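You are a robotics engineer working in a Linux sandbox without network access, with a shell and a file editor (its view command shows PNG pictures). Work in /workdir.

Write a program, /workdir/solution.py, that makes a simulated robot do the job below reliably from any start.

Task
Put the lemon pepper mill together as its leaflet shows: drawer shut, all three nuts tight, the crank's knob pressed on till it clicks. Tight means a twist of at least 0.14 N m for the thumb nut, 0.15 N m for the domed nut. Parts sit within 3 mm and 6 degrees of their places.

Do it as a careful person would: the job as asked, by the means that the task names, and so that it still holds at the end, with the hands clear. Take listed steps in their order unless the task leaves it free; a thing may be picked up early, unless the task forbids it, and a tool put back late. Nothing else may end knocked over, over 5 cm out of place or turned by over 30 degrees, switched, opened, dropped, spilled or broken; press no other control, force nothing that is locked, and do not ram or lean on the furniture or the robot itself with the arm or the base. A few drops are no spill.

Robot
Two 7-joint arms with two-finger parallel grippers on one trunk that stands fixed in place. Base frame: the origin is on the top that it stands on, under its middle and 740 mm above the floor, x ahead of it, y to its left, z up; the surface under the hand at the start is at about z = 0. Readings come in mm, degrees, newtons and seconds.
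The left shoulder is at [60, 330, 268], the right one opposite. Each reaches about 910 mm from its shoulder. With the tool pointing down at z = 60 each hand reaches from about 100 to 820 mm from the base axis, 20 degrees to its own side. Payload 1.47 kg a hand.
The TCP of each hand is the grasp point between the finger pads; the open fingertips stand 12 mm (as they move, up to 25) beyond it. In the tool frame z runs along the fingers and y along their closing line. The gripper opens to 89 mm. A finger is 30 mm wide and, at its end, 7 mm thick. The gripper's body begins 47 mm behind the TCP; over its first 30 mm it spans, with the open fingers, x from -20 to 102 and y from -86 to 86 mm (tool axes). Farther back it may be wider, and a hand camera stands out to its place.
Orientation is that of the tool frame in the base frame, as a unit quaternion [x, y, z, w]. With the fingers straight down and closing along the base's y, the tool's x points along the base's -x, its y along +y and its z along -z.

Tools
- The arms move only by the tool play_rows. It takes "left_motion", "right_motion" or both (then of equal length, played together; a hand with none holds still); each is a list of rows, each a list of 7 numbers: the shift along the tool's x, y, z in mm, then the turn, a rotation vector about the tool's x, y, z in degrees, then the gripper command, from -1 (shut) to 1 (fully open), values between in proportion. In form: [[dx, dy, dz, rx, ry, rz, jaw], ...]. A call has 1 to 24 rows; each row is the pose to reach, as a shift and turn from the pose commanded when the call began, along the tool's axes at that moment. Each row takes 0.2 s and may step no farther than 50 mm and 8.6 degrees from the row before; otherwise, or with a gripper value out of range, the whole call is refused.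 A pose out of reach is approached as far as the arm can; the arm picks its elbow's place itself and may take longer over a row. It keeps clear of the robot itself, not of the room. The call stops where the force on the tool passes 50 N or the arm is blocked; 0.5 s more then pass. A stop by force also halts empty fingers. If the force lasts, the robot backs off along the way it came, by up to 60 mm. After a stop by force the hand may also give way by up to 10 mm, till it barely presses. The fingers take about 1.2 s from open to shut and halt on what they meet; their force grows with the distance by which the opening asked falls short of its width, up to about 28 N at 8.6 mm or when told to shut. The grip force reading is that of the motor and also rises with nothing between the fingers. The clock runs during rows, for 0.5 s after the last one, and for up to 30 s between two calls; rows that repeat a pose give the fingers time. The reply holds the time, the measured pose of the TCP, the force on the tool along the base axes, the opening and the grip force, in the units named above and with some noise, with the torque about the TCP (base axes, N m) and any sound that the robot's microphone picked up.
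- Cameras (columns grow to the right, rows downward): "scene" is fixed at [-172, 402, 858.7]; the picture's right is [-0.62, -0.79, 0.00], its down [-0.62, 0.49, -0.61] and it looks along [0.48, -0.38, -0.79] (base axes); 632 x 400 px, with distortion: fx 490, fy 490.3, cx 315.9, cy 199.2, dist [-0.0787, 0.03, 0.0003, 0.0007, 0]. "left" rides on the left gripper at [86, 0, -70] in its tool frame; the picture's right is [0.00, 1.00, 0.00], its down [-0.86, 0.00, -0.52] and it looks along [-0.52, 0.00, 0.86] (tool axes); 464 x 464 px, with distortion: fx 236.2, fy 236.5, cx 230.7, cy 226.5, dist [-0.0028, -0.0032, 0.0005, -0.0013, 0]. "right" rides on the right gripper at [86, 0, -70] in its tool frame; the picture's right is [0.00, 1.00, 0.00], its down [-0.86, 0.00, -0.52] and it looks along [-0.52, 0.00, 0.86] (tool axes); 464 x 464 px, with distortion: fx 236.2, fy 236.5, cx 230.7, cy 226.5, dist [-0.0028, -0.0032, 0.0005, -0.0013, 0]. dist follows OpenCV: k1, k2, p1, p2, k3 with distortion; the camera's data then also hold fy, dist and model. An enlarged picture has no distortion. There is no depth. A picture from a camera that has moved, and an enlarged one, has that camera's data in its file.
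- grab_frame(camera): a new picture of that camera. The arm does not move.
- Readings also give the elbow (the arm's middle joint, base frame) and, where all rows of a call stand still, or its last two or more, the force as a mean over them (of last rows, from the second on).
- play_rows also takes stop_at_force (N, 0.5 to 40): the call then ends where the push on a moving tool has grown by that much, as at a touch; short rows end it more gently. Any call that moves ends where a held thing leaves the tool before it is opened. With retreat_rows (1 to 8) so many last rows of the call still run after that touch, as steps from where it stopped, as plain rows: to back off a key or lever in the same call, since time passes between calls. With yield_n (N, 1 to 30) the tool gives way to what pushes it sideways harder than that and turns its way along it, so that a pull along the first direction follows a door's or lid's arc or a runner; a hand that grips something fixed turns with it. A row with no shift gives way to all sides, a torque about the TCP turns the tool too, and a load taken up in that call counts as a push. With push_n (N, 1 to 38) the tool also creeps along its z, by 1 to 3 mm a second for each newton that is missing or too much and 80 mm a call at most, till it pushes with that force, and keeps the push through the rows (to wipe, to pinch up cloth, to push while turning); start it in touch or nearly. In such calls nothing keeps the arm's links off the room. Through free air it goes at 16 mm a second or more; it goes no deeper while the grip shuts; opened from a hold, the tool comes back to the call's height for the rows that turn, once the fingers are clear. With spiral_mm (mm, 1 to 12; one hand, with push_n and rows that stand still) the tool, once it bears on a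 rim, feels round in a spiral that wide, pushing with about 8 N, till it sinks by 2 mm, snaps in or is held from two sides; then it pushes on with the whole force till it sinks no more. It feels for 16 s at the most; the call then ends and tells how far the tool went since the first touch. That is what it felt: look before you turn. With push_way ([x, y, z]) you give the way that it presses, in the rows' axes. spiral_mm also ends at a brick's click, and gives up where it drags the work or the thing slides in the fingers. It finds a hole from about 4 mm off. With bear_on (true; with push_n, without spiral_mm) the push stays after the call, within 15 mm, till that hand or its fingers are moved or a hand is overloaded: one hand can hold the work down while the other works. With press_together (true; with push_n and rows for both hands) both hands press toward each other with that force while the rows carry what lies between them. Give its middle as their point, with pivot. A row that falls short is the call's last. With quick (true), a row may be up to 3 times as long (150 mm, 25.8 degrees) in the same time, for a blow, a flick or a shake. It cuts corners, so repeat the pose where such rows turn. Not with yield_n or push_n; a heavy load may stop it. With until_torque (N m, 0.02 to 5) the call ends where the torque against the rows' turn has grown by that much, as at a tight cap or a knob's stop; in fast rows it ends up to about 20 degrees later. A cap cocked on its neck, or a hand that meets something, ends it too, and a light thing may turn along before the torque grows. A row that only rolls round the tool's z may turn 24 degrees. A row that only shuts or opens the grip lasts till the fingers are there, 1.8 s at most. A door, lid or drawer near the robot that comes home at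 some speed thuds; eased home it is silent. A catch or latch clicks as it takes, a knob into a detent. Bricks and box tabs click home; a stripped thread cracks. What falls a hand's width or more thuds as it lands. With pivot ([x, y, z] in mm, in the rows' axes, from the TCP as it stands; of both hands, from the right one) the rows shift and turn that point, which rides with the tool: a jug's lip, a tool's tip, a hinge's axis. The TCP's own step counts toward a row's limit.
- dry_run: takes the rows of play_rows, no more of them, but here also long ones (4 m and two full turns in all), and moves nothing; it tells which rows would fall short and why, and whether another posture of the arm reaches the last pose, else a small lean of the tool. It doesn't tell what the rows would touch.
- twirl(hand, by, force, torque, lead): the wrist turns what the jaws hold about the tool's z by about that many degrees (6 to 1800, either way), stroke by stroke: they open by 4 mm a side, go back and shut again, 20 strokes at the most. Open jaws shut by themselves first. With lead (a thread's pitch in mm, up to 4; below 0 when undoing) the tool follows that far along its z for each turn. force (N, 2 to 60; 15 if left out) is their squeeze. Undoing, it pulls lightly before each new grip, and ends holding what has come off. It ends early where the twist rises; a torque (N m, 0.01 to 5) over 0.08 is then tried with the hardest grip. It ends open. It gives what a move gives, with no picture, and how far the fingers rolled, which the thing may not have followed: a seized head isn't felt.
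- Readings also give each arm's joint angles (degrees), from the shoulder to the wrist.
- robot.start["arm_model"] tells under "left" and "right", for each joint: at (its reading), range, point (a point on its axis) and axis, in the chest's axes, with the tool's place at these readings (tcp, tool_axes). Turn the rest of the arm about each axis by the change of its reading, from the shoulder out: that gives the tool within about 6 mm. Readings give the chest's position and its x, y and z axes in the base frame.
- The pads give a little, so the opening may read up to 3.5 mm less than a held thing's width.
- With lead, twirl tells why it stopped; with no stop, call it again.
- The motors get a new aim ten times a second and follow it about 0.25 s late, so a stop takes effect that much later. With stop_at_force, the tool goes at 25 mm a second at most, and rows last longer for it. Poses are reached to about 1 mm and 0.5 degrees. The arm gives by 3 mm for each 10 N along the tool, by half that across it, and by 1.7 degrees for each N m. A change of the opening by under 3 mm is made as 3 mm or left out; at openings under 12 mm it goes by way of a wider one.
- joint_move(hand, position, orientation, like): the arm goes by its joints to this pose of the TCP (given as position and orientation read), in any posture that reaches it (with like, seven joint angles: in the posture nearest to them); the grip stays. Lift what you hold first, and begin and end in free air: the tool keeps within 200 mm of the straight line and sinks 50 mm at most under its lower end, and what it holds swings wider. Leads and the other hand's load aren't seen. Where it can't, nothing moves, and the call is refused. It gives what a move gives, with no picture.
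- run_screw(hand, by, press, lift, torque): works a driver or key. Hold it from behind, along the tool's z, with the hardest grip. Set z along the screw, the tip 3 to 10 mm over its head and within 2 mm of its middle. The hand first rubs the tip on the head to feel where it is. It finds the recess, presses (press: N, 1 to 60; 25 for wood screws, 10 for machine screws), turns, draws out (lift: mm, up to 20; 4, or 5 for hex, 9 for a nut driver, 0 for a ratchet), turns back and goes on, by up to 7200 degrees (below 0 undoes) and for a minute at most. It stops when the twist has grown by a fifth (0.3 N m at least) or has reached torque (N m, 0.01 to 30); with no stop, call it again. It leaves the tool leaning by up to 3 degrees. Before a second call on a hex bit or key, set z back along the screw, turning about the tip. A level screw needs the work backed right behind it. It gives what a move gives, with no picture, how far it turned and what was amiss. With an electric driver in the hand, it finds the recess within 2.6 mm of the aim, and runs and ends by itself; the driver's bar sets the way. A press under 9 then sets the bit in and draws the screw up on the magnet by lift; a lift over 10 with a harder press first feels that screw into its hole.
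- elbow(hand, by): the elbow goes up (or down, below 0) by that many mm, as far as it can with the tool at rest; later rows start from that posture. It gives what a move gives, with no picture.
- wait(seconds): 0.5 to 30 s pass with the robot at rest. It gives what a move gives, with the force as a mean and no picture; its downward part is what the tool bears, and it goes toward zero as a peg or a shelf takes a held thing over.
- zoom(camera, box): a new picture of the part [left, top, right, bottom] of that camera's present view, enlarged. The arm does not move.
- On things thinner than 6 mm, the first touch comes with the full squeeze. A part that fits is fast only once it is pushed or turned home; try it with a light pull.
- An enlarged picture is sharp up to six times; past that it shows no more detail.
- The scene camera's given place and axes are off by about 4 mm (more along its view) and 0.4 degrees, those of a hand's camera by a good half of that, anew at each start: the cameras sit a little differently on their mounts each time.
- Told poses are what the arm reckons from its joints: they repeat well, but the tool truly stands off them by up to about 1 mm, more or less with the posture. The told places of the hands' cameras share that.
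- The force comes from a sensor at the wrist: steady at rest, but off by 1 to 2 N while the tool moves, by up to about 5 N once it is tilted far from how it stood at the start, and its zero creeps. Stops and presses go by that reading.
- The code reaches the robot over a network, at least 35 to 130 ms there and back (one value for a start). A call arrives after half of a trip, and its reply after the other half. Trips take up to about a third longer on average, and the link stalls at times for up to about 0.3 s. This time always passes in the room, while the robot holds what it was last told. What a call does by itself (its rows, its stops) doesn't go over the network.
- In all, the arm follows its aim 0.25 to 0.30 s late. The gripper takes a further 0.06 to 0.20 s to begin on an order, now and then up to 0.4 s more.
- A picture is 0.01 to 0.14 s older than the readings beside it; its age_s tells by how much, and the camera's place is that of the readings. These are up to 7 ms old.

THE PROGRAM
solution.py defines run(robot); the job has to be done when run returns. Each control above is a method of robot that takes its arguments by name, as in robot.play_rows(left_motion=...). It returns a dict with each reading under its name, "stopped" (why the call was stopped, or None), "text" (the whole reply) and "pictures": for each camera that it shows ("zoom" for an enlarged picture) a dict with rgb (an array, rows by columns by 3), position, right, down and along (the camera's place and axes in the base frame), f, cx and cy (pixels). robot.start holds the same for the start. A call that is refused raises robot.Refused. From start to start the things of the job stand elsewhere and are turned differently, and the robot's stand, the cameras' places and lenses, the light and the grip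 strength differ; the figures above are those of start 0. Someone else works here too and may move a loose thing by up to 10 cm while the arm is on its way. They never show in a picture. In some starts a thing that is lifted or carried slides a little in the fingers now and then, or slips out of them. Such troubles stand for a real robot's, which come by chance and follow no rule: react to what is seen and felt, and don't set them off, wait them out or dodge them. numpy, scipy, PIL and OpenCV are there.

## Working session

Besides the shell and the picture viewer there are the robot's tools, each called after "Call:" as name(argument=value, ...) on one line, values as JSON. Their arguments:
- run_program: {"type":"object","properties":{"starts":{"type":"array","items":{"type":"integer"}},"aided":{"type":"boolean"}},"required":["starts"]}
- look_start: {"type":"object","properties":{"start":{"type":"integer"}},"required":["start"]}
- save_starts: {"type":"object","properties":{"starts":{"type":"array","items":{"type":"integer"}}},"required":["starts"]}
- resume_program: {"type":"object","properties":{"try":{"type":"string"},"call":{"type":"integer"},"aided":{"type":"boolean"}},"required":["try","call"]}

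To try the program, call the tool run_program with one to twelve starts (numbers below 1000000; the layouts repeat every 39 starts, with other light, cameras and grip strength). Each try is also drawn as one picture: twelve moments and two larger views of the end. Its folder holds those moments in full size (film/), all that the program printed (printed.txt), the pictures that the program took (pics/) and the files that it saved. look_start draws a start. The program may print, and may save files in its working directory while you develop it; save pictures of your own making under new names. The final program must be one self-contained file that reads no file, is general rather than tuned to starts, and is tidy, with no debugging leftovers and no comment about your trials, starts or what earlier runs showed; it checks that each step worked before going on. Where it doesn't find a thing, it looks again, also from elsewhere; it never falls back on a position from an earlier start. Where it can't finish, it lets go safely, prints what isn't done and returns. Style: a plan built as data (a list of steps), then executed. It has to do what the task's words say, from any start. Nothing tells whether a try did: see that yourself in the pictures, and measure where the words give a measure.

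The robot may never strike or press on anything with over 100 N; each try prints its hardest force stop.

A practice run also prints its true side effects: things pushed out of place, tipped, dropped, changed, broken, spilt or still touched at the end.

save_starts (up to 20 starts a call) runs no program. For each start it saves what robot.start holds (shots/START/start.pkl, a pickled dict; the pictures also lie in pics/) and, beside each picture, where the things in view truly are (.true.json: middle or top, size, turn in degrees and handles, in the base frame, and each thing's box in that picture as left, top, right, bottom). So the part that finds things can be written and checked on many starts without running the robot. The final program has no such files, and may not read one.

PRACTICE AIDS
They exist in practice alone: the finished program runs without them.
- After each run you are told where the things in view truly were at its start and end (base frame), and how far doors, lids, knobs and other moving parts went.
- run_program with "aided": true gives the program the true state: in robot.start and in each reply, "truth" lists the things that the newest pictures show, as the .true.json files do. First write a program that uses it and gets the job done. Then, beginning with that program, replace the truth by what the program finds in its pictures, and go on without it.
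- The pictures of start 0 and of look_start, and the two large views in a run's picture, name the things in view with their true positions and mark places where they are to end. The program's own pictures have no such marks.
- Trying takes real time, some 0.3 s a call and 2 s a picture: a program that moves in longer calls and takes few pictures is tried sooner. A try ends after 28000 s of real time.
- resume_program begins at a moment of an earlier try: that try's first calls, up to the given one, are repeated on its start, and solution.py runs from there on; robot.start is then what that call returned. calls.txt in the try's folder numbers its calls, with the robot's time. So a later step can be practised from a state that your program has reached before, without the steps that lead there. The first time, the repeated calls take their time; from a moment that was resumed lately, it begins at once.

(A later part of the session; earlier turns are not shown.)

View /workdir/dev/m.png

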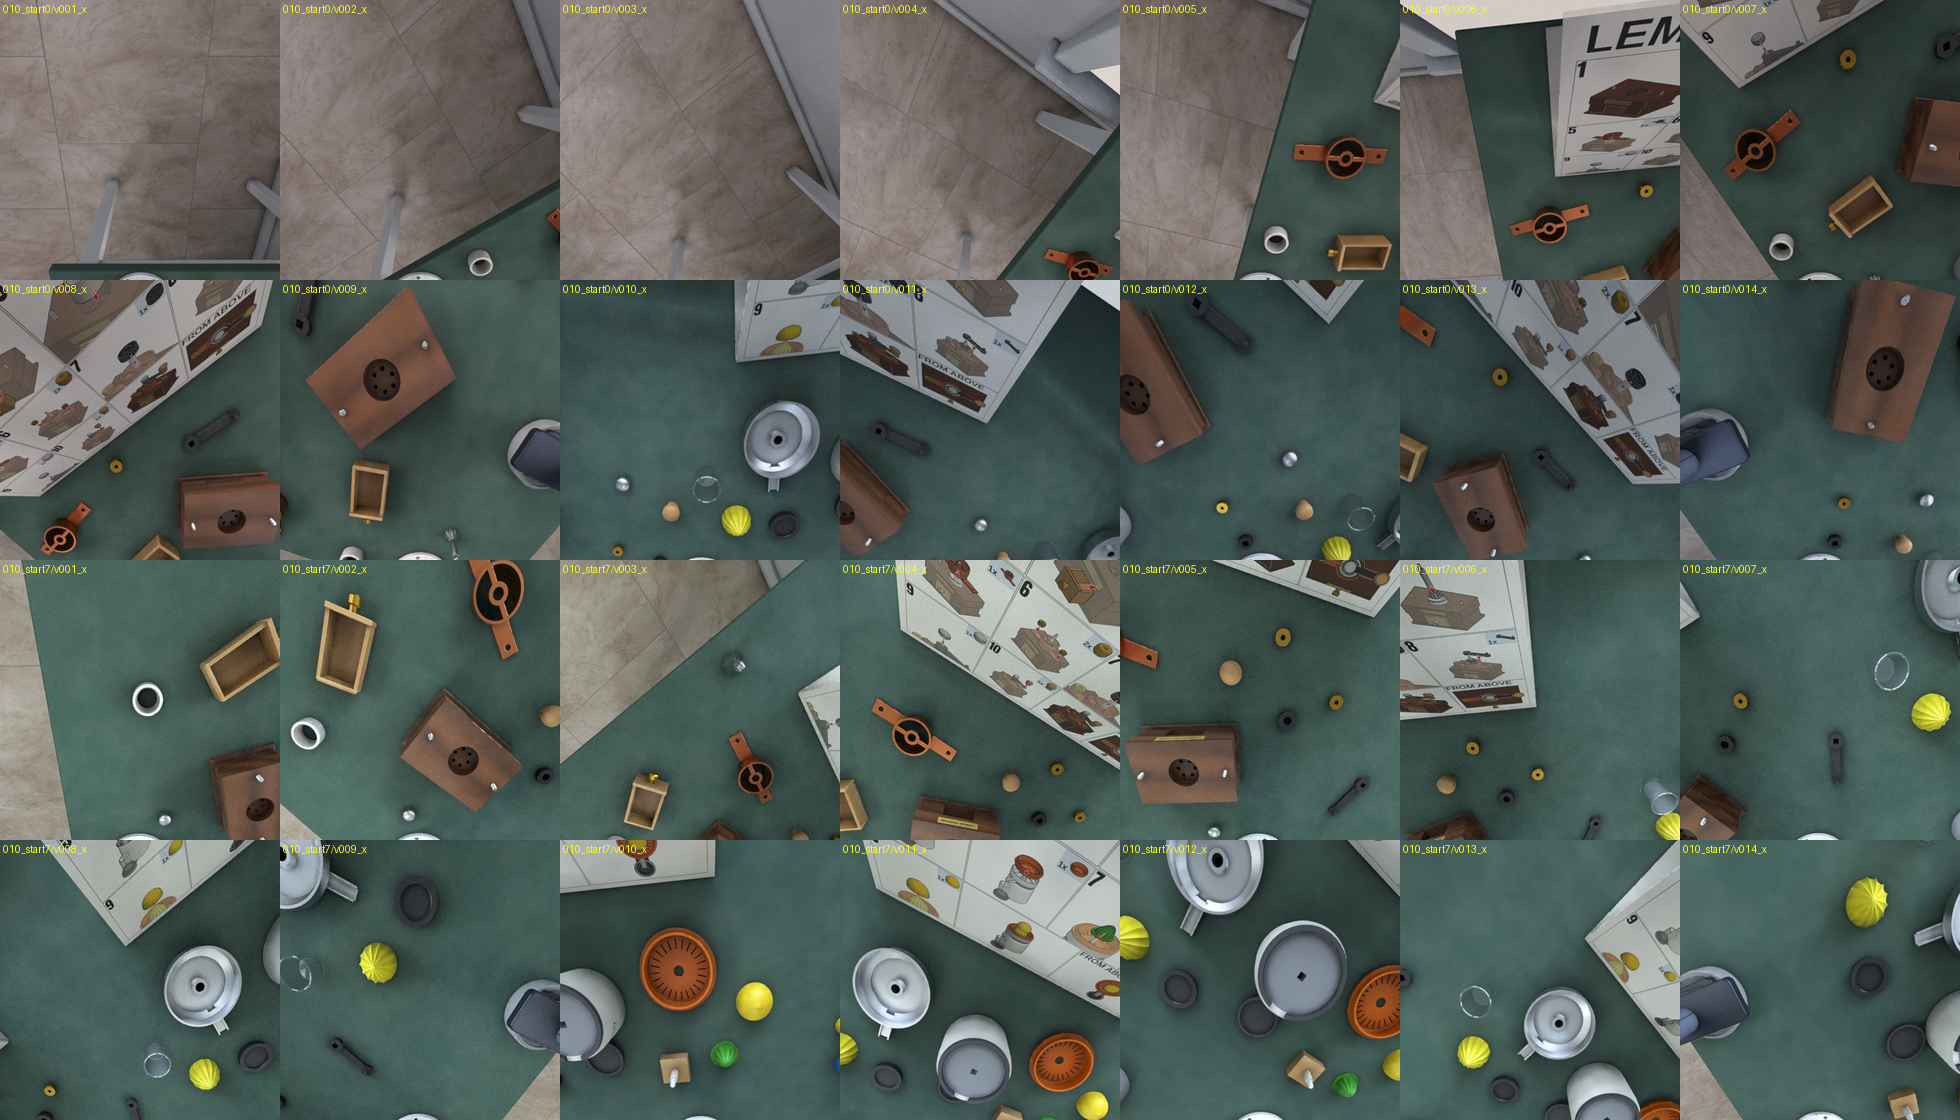

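```bash
cd /workdir && ls && ls src dev runs && wc -l src/* dev/*.py && cat src/10_head.py src/20_parts.py
```

```text
dev
pics
runs
shots
solution.py
src
start0
dev:
L.py
b2.py
base.py
cal37.npy
lay.py
leaf.png
m.png
m0.png
m1.png
meas1.py
meas2.py
meas3.py
meas4.py
mk.sh
mont.py
vt.py

runs:
003_start0
004_start11
005_start37
006_start26
007_start26
008_start37
009_start37
010_start0
010_start7

src:
10_head.py
20_parts.py
30_vision.py
50_hand.py
95_dev.py
x_survey.py
   92 src/10_head.py
  107 src/20_parts.py
  109 src/30_vision.py
  192 src/50_hand.py
   22 src/95_dev.py
   15 src/x_survey.py
   18 dev/L.py
   43 dev/b2.py
   41 dev/base.py
   14 dev/lay.py
   17 dev/meas1.py
   31 dev/meas2.py
    7 dev/meas3.py
   34 dev/meas4.py
   13 dev/mont.py
   73 dev/vt.py
  828 total
"""Puts the lemon pepper mill together in the order of its leaflet.

The job is the list PLAN at the end of this file. Every part is found with the hand cameras,
measured from close by, set in its place by feel and checked before the next one is taken.
Lengths are in mm, angles in degrees, forces in N and torques in N m.
"""
from dataclasses import dataclass, field, replace

import cv2
import numpy as np
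from scipy.spatial.transform import Rotation


class Trouble(Exception):
    """Something did not work; the step may be tried again."""


# ---------------------------------------------------------------- geometry

UP = np.array([0.0, 0.0, 1.0])


def wrap(angle, period=360.0):
    return (angle + period / 2) % period - period / 2


def length(vector):
    return float(np.linalg.norm(vector))


def bearing(vector):
    return float(np.degrees(np.arctan2(vector[1], vector[0])))


def turned(vector):
    """The matrix of a rotation vector."""
    return cv2.Rodrigues(np.radians(np.asarray(vector, float)))[0]


def turn_of(matrix):
    """The rotation vector of a matrix."""
    return Rotation.from_matrix(matrix).as_rotvec(degrees=True)


@dataclass(frozen=True, eq=False)
class Pose:
    at: np.ndarray
    axes: np.ndarray

    def __matmul__(self, other):
        return Pose(self.carry(other.at), self.axes @ other.axes)

    def carry(self, points):
        return np.asarray(points, float) @ self.axes.T + self.at

    def inverse(self):
        return Pose(-self.at @ self.axes, self.axes.T)

    def shifted(self, by):
        return Pose(self.at + by, self.axes)

    def raised(self, by):
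        return self.shifted(by * UP)

    def at_height(self, z):
        return self.raised(z - self.at[2])

    def toward(self, other, share):
        turn = turn_of(self.axes.T @ other.axes)
        return Pose(self.at + share * (other.at - self.at), self.axes @ turned(share * turn))

    @property
    def yaw(self):
        return wrap(bearing(self.axes[:, 1]) - 90)

    @property
    def tilt(self):
        return float(np.degrees(np.arccos(np.clip(self.axes[2, 2], -1, 1))))


def flat(x=0.0, y=0.0, z=0.0, yaw=0.0):
    """An upright pose."""
    return Pose(np.array([x, y, z], float), turned([0, 0, yaw]))


def pitched(angle):
    return Pose(np.zeros(3), turned([0, angle, 0]))


def pointing_down(x, y, z, yaw, lean=0.0):
    """A tool pose. At yaw 0 the camera is on the -x side; a positive lean lowers the camera."""
    return flat(x, y, z, yaw) @ pitched(180 - lean)


# ---------------------------------------------------------------- the parts
# An edge is an array of pairs of points: a sample, and a neighbour that gives its direction.

def circle(x, y, z, radius, count=36, span=(0, 360)):
    angle = np.radians(span[0] + (span[1] - span[0]) * (np.arange(count) + 0.5) / count)
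    angle = np.stack([angle, angle + 0.005], 1)
    return np.stack([x + radius * np.cos(angle), y + radius * np.sin(angle), z + 0 * angle], 2)


def line(start, end, count=16):
    share = (np.arange(count) + 1) / (count + 1)
    share = np.stack([share, share + 0.002], 1)[..., None]
    return np.array(start, float) * (1 - share) + np.array(end, float) * share


def rectangle(x0, x1, y0, y1, z, count=16):
    corners = [(x0, y0, z), (x1, y0, z), (x1, y1, z), (x0, y1, z)]
    return joined(*[line(corners[k - 1], corners[k], count) for k in range(4)])


def joined(*edges):
    return np.concatenate(edges)


def mirrored(edges, axis):
    """The edges together with their mirror image."""
    return joined(edges, edges * np.where(np.arange(3) == axis, -1, 1))


def discs_over(x0, x1, y0, y1, top, radius=14):
    """Discs (x, y, radius, top) that cover a rectangle."""
    inset = 0.8 * radius
    xs, ys = (np.linspace(a + inset, b - inset, int((b - a) / (1.2 * radius))) for a, b in ((x0, x1), (y0, y1)))
    return [(x, y, radius, top) for x in xs for y in ys]


@dataclass(frozen=True)
class Hold:
    """A way to take a part: where, with which tool yaws, how wide it is there, how low the fingertips go."""
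    at: tuple
    yaws: tuple
    width: float
    tips: float
    spare: float = 16.0


@dataclass(frozen=True, eq=False)
class Kind:
    """The shape of a part, in a frame that stands on its underside."""
    name: str
    height: float
    edges: np.ndarray
    discs: list
    hold: Hold
    other_holds: tuple = ()
    symmetry: float = 0.0          # the turn after which it is the same again; 0 for round parts


ANY_YAW = tuple(range(0, 360, 15))

BOX = Kind(
    "mill box", 74,
    joined(rectangle(-76, 76, -48, 52, 74, 24), circle(0, 0, 74, 22.5, 40)),
    discs_over(-78, 78, -54, 54, 74) + [(-62, 0, 4, 88), (62, 0, 4, 88)],
    Hold((0, 34), (0, 180), 36, 59, 6), (Hold((0, -32), (0, 180), 32, 59, 6),), 360)
DRAWER = Kind(
    "drawer", 34.4,
    joined(mirrored(line((23.3, 2, 34.4), (23.3, 77, 34.4)), 0), mirrored(line((28.3, 2, 34.4), (28.3, 77, 34.4)), 0),
           line((-22, 79, 34.4), (22, 79, 34.4)), line((-22, -0.3, 38.5), (22, -0.3, 38.5))),
    discs_over(-29, 29, -6, 84, 39) + [(0, -17, 11, 28)],
    Hold((0, 19), (90, 270), 56.5, 8),
    (Hold((0, 42), (90, 270), 56.5, 8), Hold((0, 64), (90, 270), 56.5, 8), Hold((0, -20), (90, 270), 16, 6),
     Hold((0, 81.5), (0, 180), 5, 18)), 360)
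RING = Kind(
    "ring burr", 28, joined(circle(0, 0, 28, 17.95), circle(0, 0, 27, 22)), [(0, 0, 22, 28)],
    Hold((0, 0), ANY_YAW, 44, 18.5), (Hold((0, 0), ANY_YAW, 44, 6),))
SHAFT = Kind(
    "burr shaft", 92.6, joined(circle(0, 0, 92.6, 2, 16), rectangle(-4, 4, -4, 4, 80.8, 8), circle(0, 0, 69.3, 6, 24)),
    [(0, 0, 15, 22), (0, 0, 8, 93)],
    Hold((0, 0), (0, 90, 180, 270), 8, 71.5), (Hold((0, 0), ANY_YAW, 12, 40, 20),), 90)
HOPPER = Kind(
    "hopper", 36,
    joined(circle(0, 0, 36, 29.55), circle(0, 0, 36, 26.35), circle(0, 0, 36, 11.1, 16), circle(0, 0, 36, 6.4, 16),
           mirrored(joined(mirrored(line((42, 11, 4), (72, 11, 4), 10), 1), line((73, -10, 4), (73, 10, 4), 6),
                           circle(62, 0, 4, 3.8, 10)), 0)),
    [(0, 0, 30, 36)] + [(x, 0, 14, 4) for x in (-64, -50, -36, 36, 50, 64)],
    Hold((0, 0), (0, 180, 30, 150, 210, 330), 59, 21), (Hold((0, 0), ANY_YAW, 59, 16),), 180)
THUMB_NUT = Kind(
    "thumb nut", 16, joined(circle(0, 0, 16, 10.03), circle(0, 0, 16, 3.3, 20)), [(0, 0, 11, 16)],
    Hold((0, 0), ANY_YAW, 22, 3))
COLLAR = Kind(
    "setting collar", 14, joined(circle(0, 0, 14, 14.05), circle(0, 0, 14, 6.5, 28)), [(0, 0, 15, 14)],
    Hold((0, 0), ANY_YAW, 30, 3))
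CRANK = Kind(
    "crank", 10,
    joined(circle(0, 0, 12, 12, 30, (40, 320)), rectangle(-4.4, 4.4, -4.4, 4.4, 12, 6),
           mirrored(line((14, 6.9, 8.2), (62, 6.9, 8.2)), 1), circle(72, 0, 9, 10, 24, (-130, 130))),
    [(0, 0, 12, 12), (18, 0, 9, 9), (30, 0, 9, 9), (42, 0, 9, 9), (54, 0, 9, 9), (72, 0, 10, 23)],
    Hold((30, 0), (0, 180), 14, 2), (Hold((42, 0), (0, 180), 14, 2),), 360)
DOMED_NUT = Kind(
    "domed nut", 16, circle(0, 0, 15.5, 11.2, 48), [(0, 0, 12, 20)],
    Hold((0, 0), ANY_YAW, 24, 3))
KNOB = Kind(
    "crank knob", 27, circle(0, 0, 26, 15, 48), [(0, 0, 15, 33)],
    Hold((0, 0), ANY_YAW, 30, 10))
```

```bash
cd /workdir && cat src/30_vision.py src/50_hand.py src/95_dev.py src/x_survey.py dev/mk.sh dev/L.py dev/lay.py
```

```text
# ---------------------------------------------------------------- measuring in pictures

class View:
    """An undistorted picture and the pose of the camera that took it."""

    def __init__(self, picture, told, mount_error):
        self.rgb = picture["rgb"]
        self.focal = picture["f"]
        self.middle = np.array([picture["cx"], picture["cy"]])
        self.told = told
        self.correct(mount_error)
        red, green, blue = cv2.split(np.log(self.rgb.astype(np.float32) + 12))
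        self.tones = cv2.merge([cv2.GaussianBlur((red + green + blue) / 3, (0, 0), 0.9),
                                cv2.GaussianBlur(red - green, (0, 0), 1.2),
                                cv2.GaussianBlur(blue - green, (0, 0), 1.2)])

    def correct(self, mount_error):
        self.camera = self.told @ Pose(mount_error[:3], turned(mount_error[3:]))

    def project(self, points):
        seen = (points - self.camera.at) @ self.camera.axes
        return self.middle + self.focal * seen[..., :2] / np.maximum(seen[..., 2:], 1.0)

    def shows(self, pixels, border=3):
        return ((pixels > border) & (pixels < np.array(self.rgb.shape[1::-1]) - 1 - border)).all(-1)

    def sample(self, pixels):
        """Brightness, redness and blueness (all logarithmic) at an array of rows of pixels."""
        return cv2.remap(self.tones, pixels.astype(np.float32), None, cv2.INTER_LINEAR,
                         borderMode=cv2.BORDER_REPLICATE)

    def scale(self, point):
        """Pixels for each mm at a point."""
        return self.focal / max(1.0, (point - self.camera.at) @ self.camera.axes[:, 2])

    def nearest_edges(self, edges, reach):
        """For each sample of the edges: the best edge within reach (pixels), its normal, whether there is one."""
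        pixels = self.project(edges)
        spot, along = pixels[:, 0], pixels[:, 1] - pixels[:, 0]
        along /= np.linalg.norm(along, axis=1, keepdims=True) + 1e-9
        normal = along[:, ::-1] * [1, -1]
        steps = np.arange(-np.ceil(reach) - 1.5, np.ceil(reach) + 1.6, 0.5)
        track = spot[:, None] + steps[None, :, None] * normal[:, None]
        tones = sum(self.sample(track + k * along[:, None]) for k in (-2, 0, 2)) / 3
        slope = np.linalg.norm((tones[:, 4:] - tones[:, :-4]) * TONE_WEIGHTS, axis=2)
        before, here, after, steps = slope[:, :-2], slope[:, 1:-1], slope[:, 2:], steps[3:-3]
        worth = ((here >= before) & (here > after) & (here > 0.05)) * np.sqrt(here) * np.exp(-0.5 * (steps / reach) ** 2)
        best = np.arange(len(spot)), worth.argmax(1)
        found = (worth[best] > 0) & self.shows(spot)
        bend = np.minimum(before[best] - 2 * here[best] + after[best], -1e-6)
        offset = np.where(found, steps[best[1]] + 0.25 * (before[best] - after[best]) / bend, 0)
        return spot + offset[:, None] * normal, normal, found


TONE_WEIGHTS = np.array([1.0, 2.0, 1.2], np.float32)


def fit(views, model, spread, reach):
    """Find the values for which model(values), a list of edges for each view, lies on the pictures' edges.

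    The values start at zero and are expected within their spread; reach is the search range in mm.
    Returns them with the share of the samples that ended on an edge.
    """
    stiffness = 1 / np.array(spread, float) ** 2
    values = np.zeros(len(spread))
    scales = [view.scale(edges[:, 0].mean(0)) for view, edges in zip(views, model(values))]
    for span in np.geomspace(reach, 0.4, 6):
        shown = model(values)
        reaches = [max(2.0, span * scale) for scale in scales]
        hits = [view.nearest_edges(edges, r) for view, edges, r in zip(views, shown, reaches)]
        goal, normal, found = (np.concatenate(column) for column in zip(*hits))
        slack = np.concatenate([np.full(len(edges), r / 3) for edges, r in zip(shown, reaches)])

        def misses(trial):
            pixels = [view.project(edges[:, 0]) for view, edges in zip(views, model(trial))]
            return ((np.concatenate(pixels) - goal) * normal).sum(1)

        miss = misses(values)
        slopes = np.stack([(misses(values + 0.01 * unit) - miss) / 0.01 for unit in np.eye(len(values))], 1)
        change = np.zeros(len(values))
        for soft in (3, 3, 2, 2, 1, 1, 1, 1):
            weighted = slopes.T * found / (1 + ((miss + slopes @ change) / (soft * slack)) ** 2) ** 2
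            change = -np.linalg.solve(weighted @ slopes + np.diag(stiffness), weighted @ miss + stiffness * values)
        values = values + change
    inside = np.concatenate([view.shows(view.project(edges[:, 0])) for view, edges in zip(views, model(values))])
    on_edge = found & (np.abs(misses(values)) < 2 * slack)
    return values, on_edge.sum() / max(inside.sum(), 0.5 * len(inside))


def fit_upright(views, edges, guess, reach=4.0, turning=True):
    """The pose of an upright part at a known height, and how well it fits."""
    def pose(values):
        return guess @ flat(values[0], values[1], 0, values[2])

    values, quality = fit(views, lambda v: [pose(v).carry(edges)] * len(views), [5, 5, 10 if turning else 1e-3], reach)
    return pose(values), quality


def fit_mount(views, edges, guess):
    """The error of the camera's mount, from pictures of one upright part taken from several sides."""
    def model(values):
        for view in views:
            view.correct(values[3:])
        return [(guess @ flat(values[0], values[1], 0, values[2])).carry(edges)] * len(views)

    values, quality = fit(views, model, [5, 5, 5, 2, 2, 2, 0.25, 0.25, 0.25], 9.0)
    return values[3:], guess @ flat(values[0], values[1], 0, values[2]), quality


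# ---------------------------------------------------------------- a hand

FULL_OPENING = 89.0
CAMERA_MOUNT = Pose(np.array([85.6, 0.0, -70.0]), turned([0, -31.13, 0]) @ turned([0, 0, 90]))
WRIST_BEHIND, WRIST_ASIDE = 247.0, 76.0
MOST_ROLL = 158.0


def fingertip(opening):
    """How far the fingertips stand beyond the TCP; they swing on links of 55 mm."""
    return float(np.sqrt(55 ** 2 - (opening / 2 - 8.9) ** 2) - 29.8)


def gripper_points(opening):
    """Points on the outside of the gripper and its camera, in the tool's frame."""
    half, tip = opening / 2, fingertip(opening)
    knuckle = 52 + 0.39 * opening
    blocks = [((-16, 16), (half, half + 7), (tip - 40, tip)),
              ((-9, 9), (half + 14, half + 14), (tip - 40, tip - 9)),
              ((-15, 15), (half + 18, half + 18), (tip - 50, tip - 39)),
              ((-7, 7), (half + 20, half + 36), (tip - 50, tip - 50)),
              ((-7, 7), (half + 36, knuckle), (-35 - 0.15 * opening,) * 2),
              ((-24, 24), (0, 51), (-40, -40)),
              ((-38, 38), (0, 51), (-110, -110)),
              ((-58, -34), (0, 16), (-78, -78)),
              ((-58, -58), (0, 16), (-118, -118)),
              ((40, 70), (0, 7), (-80, -80)),
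              ((72, 100), (0, 15), (-54, -54)),
              ((107, 107), (0, 15), (-80, -70))]
    points = np.concatenate([
        np.stack(np.meshgrid(*[np.linspace(a, b, 1 + int(np.ceil((b - a) / 9))) for a, b in block]), -1).reshape(-1, 3)
        for block in blocks] + [circle(0, 0, z, 48, 8, (0, 180))[:, 0] for z in (-160, -220, -290)])
    return np.concatenate([points, points * [1, -1, 1]])


class Hand:
    """One arm with its gripper and camera."""

    def __init__(self, robot, side):
        self.robot, self.side = robot, side
        self.model = robot.start["arm_model"][side]
        self.chest = np.array(robot.start["chest position"], float)
        self.shoulder = self.chest + self.model["point"][0]
        self.mount_error = np.zeros(6)
        self.calibrated = False
        self.jaw = 1.0
        self.note(robot.start)

    # readings

    def note(self, reply, aim=None):
        """Take the readings of a reply, and keep track of the commanded pose, which is not among them."""
        def reading(name):
            return reply[f"{self.side}_{name}"]

        self.pose = Pose(np.array(reading("position"), float), Rotation.from_quat(reading("orientation")).as_matrix())
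        self.force, self.torque = np.array(reading("force"), float), np.array(reading("torque"), float)
        self.opening, self.joints = reading("gripper_width"), np.array(reading("joint angles"), float)
        self.stopped, self.text = reply["stopped"], reply["text"]
        trace(self)  # DEV
        if aim is None or self.stopped:
            self.aim, self.readings = self.pose, 1
        else:
            self.aim = aim

    def rest(self, seconds=0.5):
        self.note(self.robot.wait(seconds=seconds), self.aim)

    # reach

    def roll_at(self, pose):
        """The angle of the last joint in the plain posture: 0 with the camera away from the shoulder."""
        return wrap(bearing(pose.carry([0, 0, -WRIST_BEHIND]) - self.shoulder) - 180 - pose.yaw)

    def stretch_at(self, pose):
        """The distance from the shoulder to the wrist."""
        way = pose.carry([0, 0, -WRIST_BEHIND]) - self.shoulder
        along = way @ pose.axes[:, 2]
        return float(np.hypot(along, length(way - along * pose.axes[:, 2]) - WRIST_ASIDE))

    def reaches(self, pose):
        return 148 < self.stretch_at(pose) < 636 and abs(self.roll_at(pose)) < MOST_ROLL

    def forward(self, joints):
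        """The tool's pose at these joint angles, and its motion for each degree of each joint."""
        link, points, axes = Pose(self.chest, np.eye(3)), [], []
        for angle, zero, point, axis in zip(joints, self.model["at"], self.model["point"], self.model["axis"]):
            points.append(link.carry(point))
            axes.append(link.axes @ axis)
            turn = turned(np.multiply(axis, angle - zero))
            link = link @ Pose(point - turn @ point, turn)
        tool = link @ Pose(np.array(self.model["tcp"]), np.array(self.model["tool_axes"]).T)
        return tool, np.vstack([np.radians(np.cross(axes, tool.at - np.array(points))).T, np.array(axes).T])

    def plain_posture(self, pose):
        """Joint angles for a pose with the elbow up and the arm in one upright plane."""
        swing = bearing(pose.at - self.shoulder) * np.sign(self.model["axis"][0][2])
        joints = np.array([swing, -20, 0, 120, 0, 80, self.roll_at(pose)])
        for _ in range(30):
            tool, motion = self.forward(joints)
            motion[:, 2] = 0
            error = np.concatenate([pose.at - tool.at, turn_of(pose.axes @ tool.axes.T)])
            step = motion.T @ np.linalg.solve(motion @ motion.T + 0.01 * np.eye(6), error)
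            joints = joints + step * min(1.0, 15 / (np.abs(step).max() + 1e-9))
        return joints

    # motion

    def rows(self, poses):
        back = self.aim.inverse()
        steps = [back @ pose for pose in poses]
        return {f"{self.side}_motion": [[*map(float, s.at), *map(float, turn_of(s.axes)), self.jaw] for s in steps]}

    def can_follow(self, poses):
        return "fall short" not in self.robot.dry_run(**self.rows(poses))["text"]

    def play(self, poses, **options):
        """One call through these poses, a row each."""
        self.note(self.robot.play_rows(**self.rows(poses), **options), None if "push_n" in options else poses[-1])

    def follow(self, corners, stride=36.0, turn=8.0, **options):
        """Go through the poses on straight lines. Returns False if the motion was stopped."""
        poses, last = [], self.aim
        for corner in corners:
            angle = length(turn_of(last.axes.T @ corner.axes))
            count = int(np.ceil(max(length(corner.at - last.at) / stride, angle / turn, 0.01)))
            poses += [last.toward(corner, (k + 1) / count) for k in range(count)]
            last = corner
        for first in range(0, len(poses), 24):
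            self.play(poses[first:first + 24], **options)
            if self.stopped:
                return False
            if length(self.pose.at - self.aim.at) > 12 or length(turn_of(self.pose.axes.T @ self.aim.axes)) > 4:
                self.aim, self.readings = self.pose, 1
                raise Trouble(f"the {self.side} arm fell short of its pose")
        return True

    def move(self, *corners, **options):
        """Go through free air."""
        if not self.follow(corners, **options):
            raise Trouble(f"the {self.side} hand was stopped: {self.stopped}")
        self.readings = min(self.readings + 1, 4)
        far = length(self.pose.at - self.aim.at) > 2
        self.aim = self.aim.toward(self.pose, 1 if far else 1 / self.readings)

    def settle(self, pose, within=0.35):
        """Come to rest as near to a pose as the joints' friction allows."""
        for attempt in range(6):
            self.move(*([pose.raised(1.5)] if attempt else []), pose, stride=12)
            if length((self.pose.at - pose.at)[:2]) < within:
                return

    def feel(self, pose, force=4.0, stride=4.0):
        """Go toward a pose till something is met. Returns whether something was."""
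        return not self.follow([pose], stride=stride, stop_at_force=force)

    def swing(self, pose):
        """Go to a pose in free air by the joints, ending in the plain posture."""
        quaternion = Rotation.from_matrix(pose.axes).as_quat()
        self.note(self.robot.joint_move(hand=self.side, position=pose.at.tolist(), orientation=quaternion.tolist(),
                                        like=self.plain_posture(pose).tolist()), pose)

    def open_to(self, opening):
        self.jaw = float(np.clip(2 * opening / FULL_OPENING - 1, -1, 1))
        self.play([self.aim])

    # pictures

    def picture(self, box):
        """An enlarged picture of a part of the camera's view, taken at rest."""
        self.rest()
        reply = self.robot.zoom(camera=self.side, box=[float(side) for side in box])
        shot = reply["pictures"]["zoom"]
        axes = Rotation.from_matrix(np.array([shot["right"], shot["down"], shot["along"]]).T).as_matrix()
        told = Pose(self.pose.at + axes @ CAMERA_MOUNT.axes.T @ CAMERA_MOUNT.at, axes)
        keep(self, reply, told)  # DEV
        return View(shot, told, self.mount_error)

    def look_at(self, points, margin=10.0):
        """An enlarged picture of these points with a margin (mm) round them."""
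        lens = self.robot.start["pictures"][self.side]
        size = min(lens["rgb"].shape[:2])
        camera = self.pose @ CAMERA_MOUNT @ Pose(self.mount_error[:3], np.eye(3))
        seen = camera.inverse().carry(np.reshape(points, (-1, 3)))
        depth = np.maximum(seen[:, 2:], 20)
        pixels = [lens["cx"], lens["cy"]] + lens["f"] * seen[:, :2] / depth
        low, high = np.clip(pixels.min(0), 0, size), np.clip(pixels.max(0), 0, size)
        half = np.clip((high - low).max() / 2 + lens["f"] * margin / depth.mean(), size / 12, size / 2 - 8)
        middle = np.clip((low + high) / 2, half, size - half)
        return self.picture([*(middle - half), *(middle + half)])


import pickle, sys
np.set_printoptions(precision=2, suppress=True, linewidth=200)
COUNT = [0, 0]
def caller():
    f = sys._getframe(2); names = []
    while f and f.f_code.co_name != 'run' and len(names) < 7:
        names.append(f.f_code.co_name); f = f.f_back
    return [n for n in names if n not in ('note', 'play', 'picture', 'look_at', '<lambda>', '<listcomp>')]
def trace(h):
    ex = [l for l in h.text.split('\n') if not l.startswith(('left_', 'right_', 'chest')) and 'joints allow' not in l]
    with open('trace.txt', 'a') as f:
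        print(ex[0], h.side[0], '<'.join(caller()[:4]), h.pose.at, 'yaw %.1f' % h.pose.yaw, 'F', h.force, 'T', h.torque, 'w', h.opening, 'j', h.joints.round().astype(int), ' | '.join(ex[1:]), file=f)
def keep(h, reply, told):
    COUNT[0] += 1
    name = 'v%03d_%s' % (COUNT[0], caller()[0] if caller() else 'x')
    with open('trace.txt', 'a') as f: print('PIC', name, file=f)
    pickle.dump(dict(shot=reply['pictures']['zoom'], told=(told.at, told.axes), err=h.mount_error, truth=reply.get('truth'), tool=(h.pose.at, h.pose.axes), opening=h.opening, side=h.side), open(name + '.pkl', 'wb'))
def log(*a):
    with open('trace.txt', 'a') as f: print('##', *a, file=f)
def ps(p): return '%s yaw %.1f tilt %.1f' % (p.at, p.yaw, p.tilt)
def run(robot):
    H=[Hand(robot,'left'),Hand(robot,'right')]
    def polar(h,az,r,z,roll=0):
        a=np.radians(az); return pointing_down(h.shoulder[0]+r*np.cos(a),h.shoulder[1]+r*np.sin(a),z,az-180-roll)
    for h in H: h.move(h.aim.at_height(390))
    H[0].move(H[0].aim.shifted([0,max(0,380-H[0].aim.at[1]),0]))
    H[1].move(H[1].aim.shifted([0,min(0,-250-H[1].aim.at[1]),0]))
    park=[polar(H[0],60,330,380),polar(H[1],-25,310,400)]
    for h,p in zip(H,park): h.swing(p)
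    for h,p,S in zip(H,park,([(90,300),(55,300),(55,540),(30,470),(15,300),(-5,440),(-25,300),(-35,470),(-65,300)],[(-5,310),(25,430),(35,300),(45,500),(70,300)])):
        for az,r in S:
            q=polar(h,az,r,350); mid=polar(h,(az+bearing(h.aim.at-h.shoulder))/2,(r+length((h.aim.at-h.shoulder)[:2]))/2,350)
            if not h.can_follow([mid,q]): print('no',h.side,az,r); continue
            h.move(mid,q); h.picture([101,0,361,260])
        h.swing(p)
#!/bin/bash
# dev build: numbered sources + optional extra file
cd /workdir; cat src/[0-9]*.py $@ > solution.py; python3 -c "import ast;ast.parse(open('solution.py').read())"
import glob,sys,pickle,re,os
sys.path.insert(0,'/workdir/dev')
from mont import mont
exec(''.join(open(f).read() for f in sorted(glob.glob('/workdir/src/[0-9]*.py'))))
def log(*a):
    if VERBOSE: print('##',*a)
VERBOSE=False
def loadv(f,err=None):
    d=pickle.load(open(f,'rb')); v=View(d['shot'],Pose(*d['told']),d['err'] if err is None else err); v.d=d; v.name='/'.join(f.split('/')[-2:])[:-4]; v.tool=Pose(*d['tool']); return v
def rundir(n): return sorted(glob.glob('/workdir/runs/%03d_*'%int(n)))[0]
def over(v,edges,col=(255,0,0)):
    im=cv2.resize(v.rgb,None,fx=2,fy=2,interpolation=cv2.INTER_CUBIC)
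    for p in v.project(edges[:,0]):
        if abs(p).max()<1e4: cv2.circle(im,tuple(int(a) for a in np.round((p*2+.5)*16)),28,col,-1,cv2.LINE_AA,4)
    return (v.name,im)
if __name__=='__main__':
    cols,size=int(sys.argv[1]),int(sys.argv[2])
    mont([(v.name,v.rgb) for v in map(loadv,sys.argv[3:])],'/workdir/dev/m.png',cols,size)
import pickle,json,glob,numpy as np
def things(s):
    T={}
    for f in glob.glob(f'/workdir/shots/{s}/pics/*.true.json'):
        for t in json.load(open(f))['things']:
            T[(t['name'],tuple(t['centre']))]=t
    return list(T.values())
if __name__=='__main__':
  ab={'mill box':'BOX','mill drawer':'DRW','ring burr':'ring','burr shaft':'shaft','copper hopper':'hop','setting collar':'col','crank':'crk','thumb nut':'tn','domed nut':'dn','crank knob':'knob','leaflet':'LF'}
  for s in range(40):
    d=pickle.load(open(f'shots/{s}/start.pkl','rb'))
    am=d['arm_model']
    print(s,'L',np.round(d['left_position']).astype(int),'R',np.round(d['right_position']).astype(int),'sh',am['left']['point'][0],am['right']['point'][0],d['chest position'],'cam',d['pictures']['scene']['position'].round(), d['pictures']['scene']['f'],d['pictures']['left']['f'],d['pictures']['left']['rgb'].shape)
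    print('    ',' '.join(f"{ab.get(t['name'],t['name'])}({t['centre'][0]:.0f},{t['centre'][1]:.0f}"+(f",y{t['yaw']:.0f}" if t['name'] in('mill box','mill drawer','leaflet') else '')+(f",z{t['foot_top_z'][0]}" if t['foot_top_z'][0] else '')+(f",tilt{t['tilt']}" if t['tilt'] else '')+")" for t in sorted(things(s),key=lambda t:t['name'])))
```

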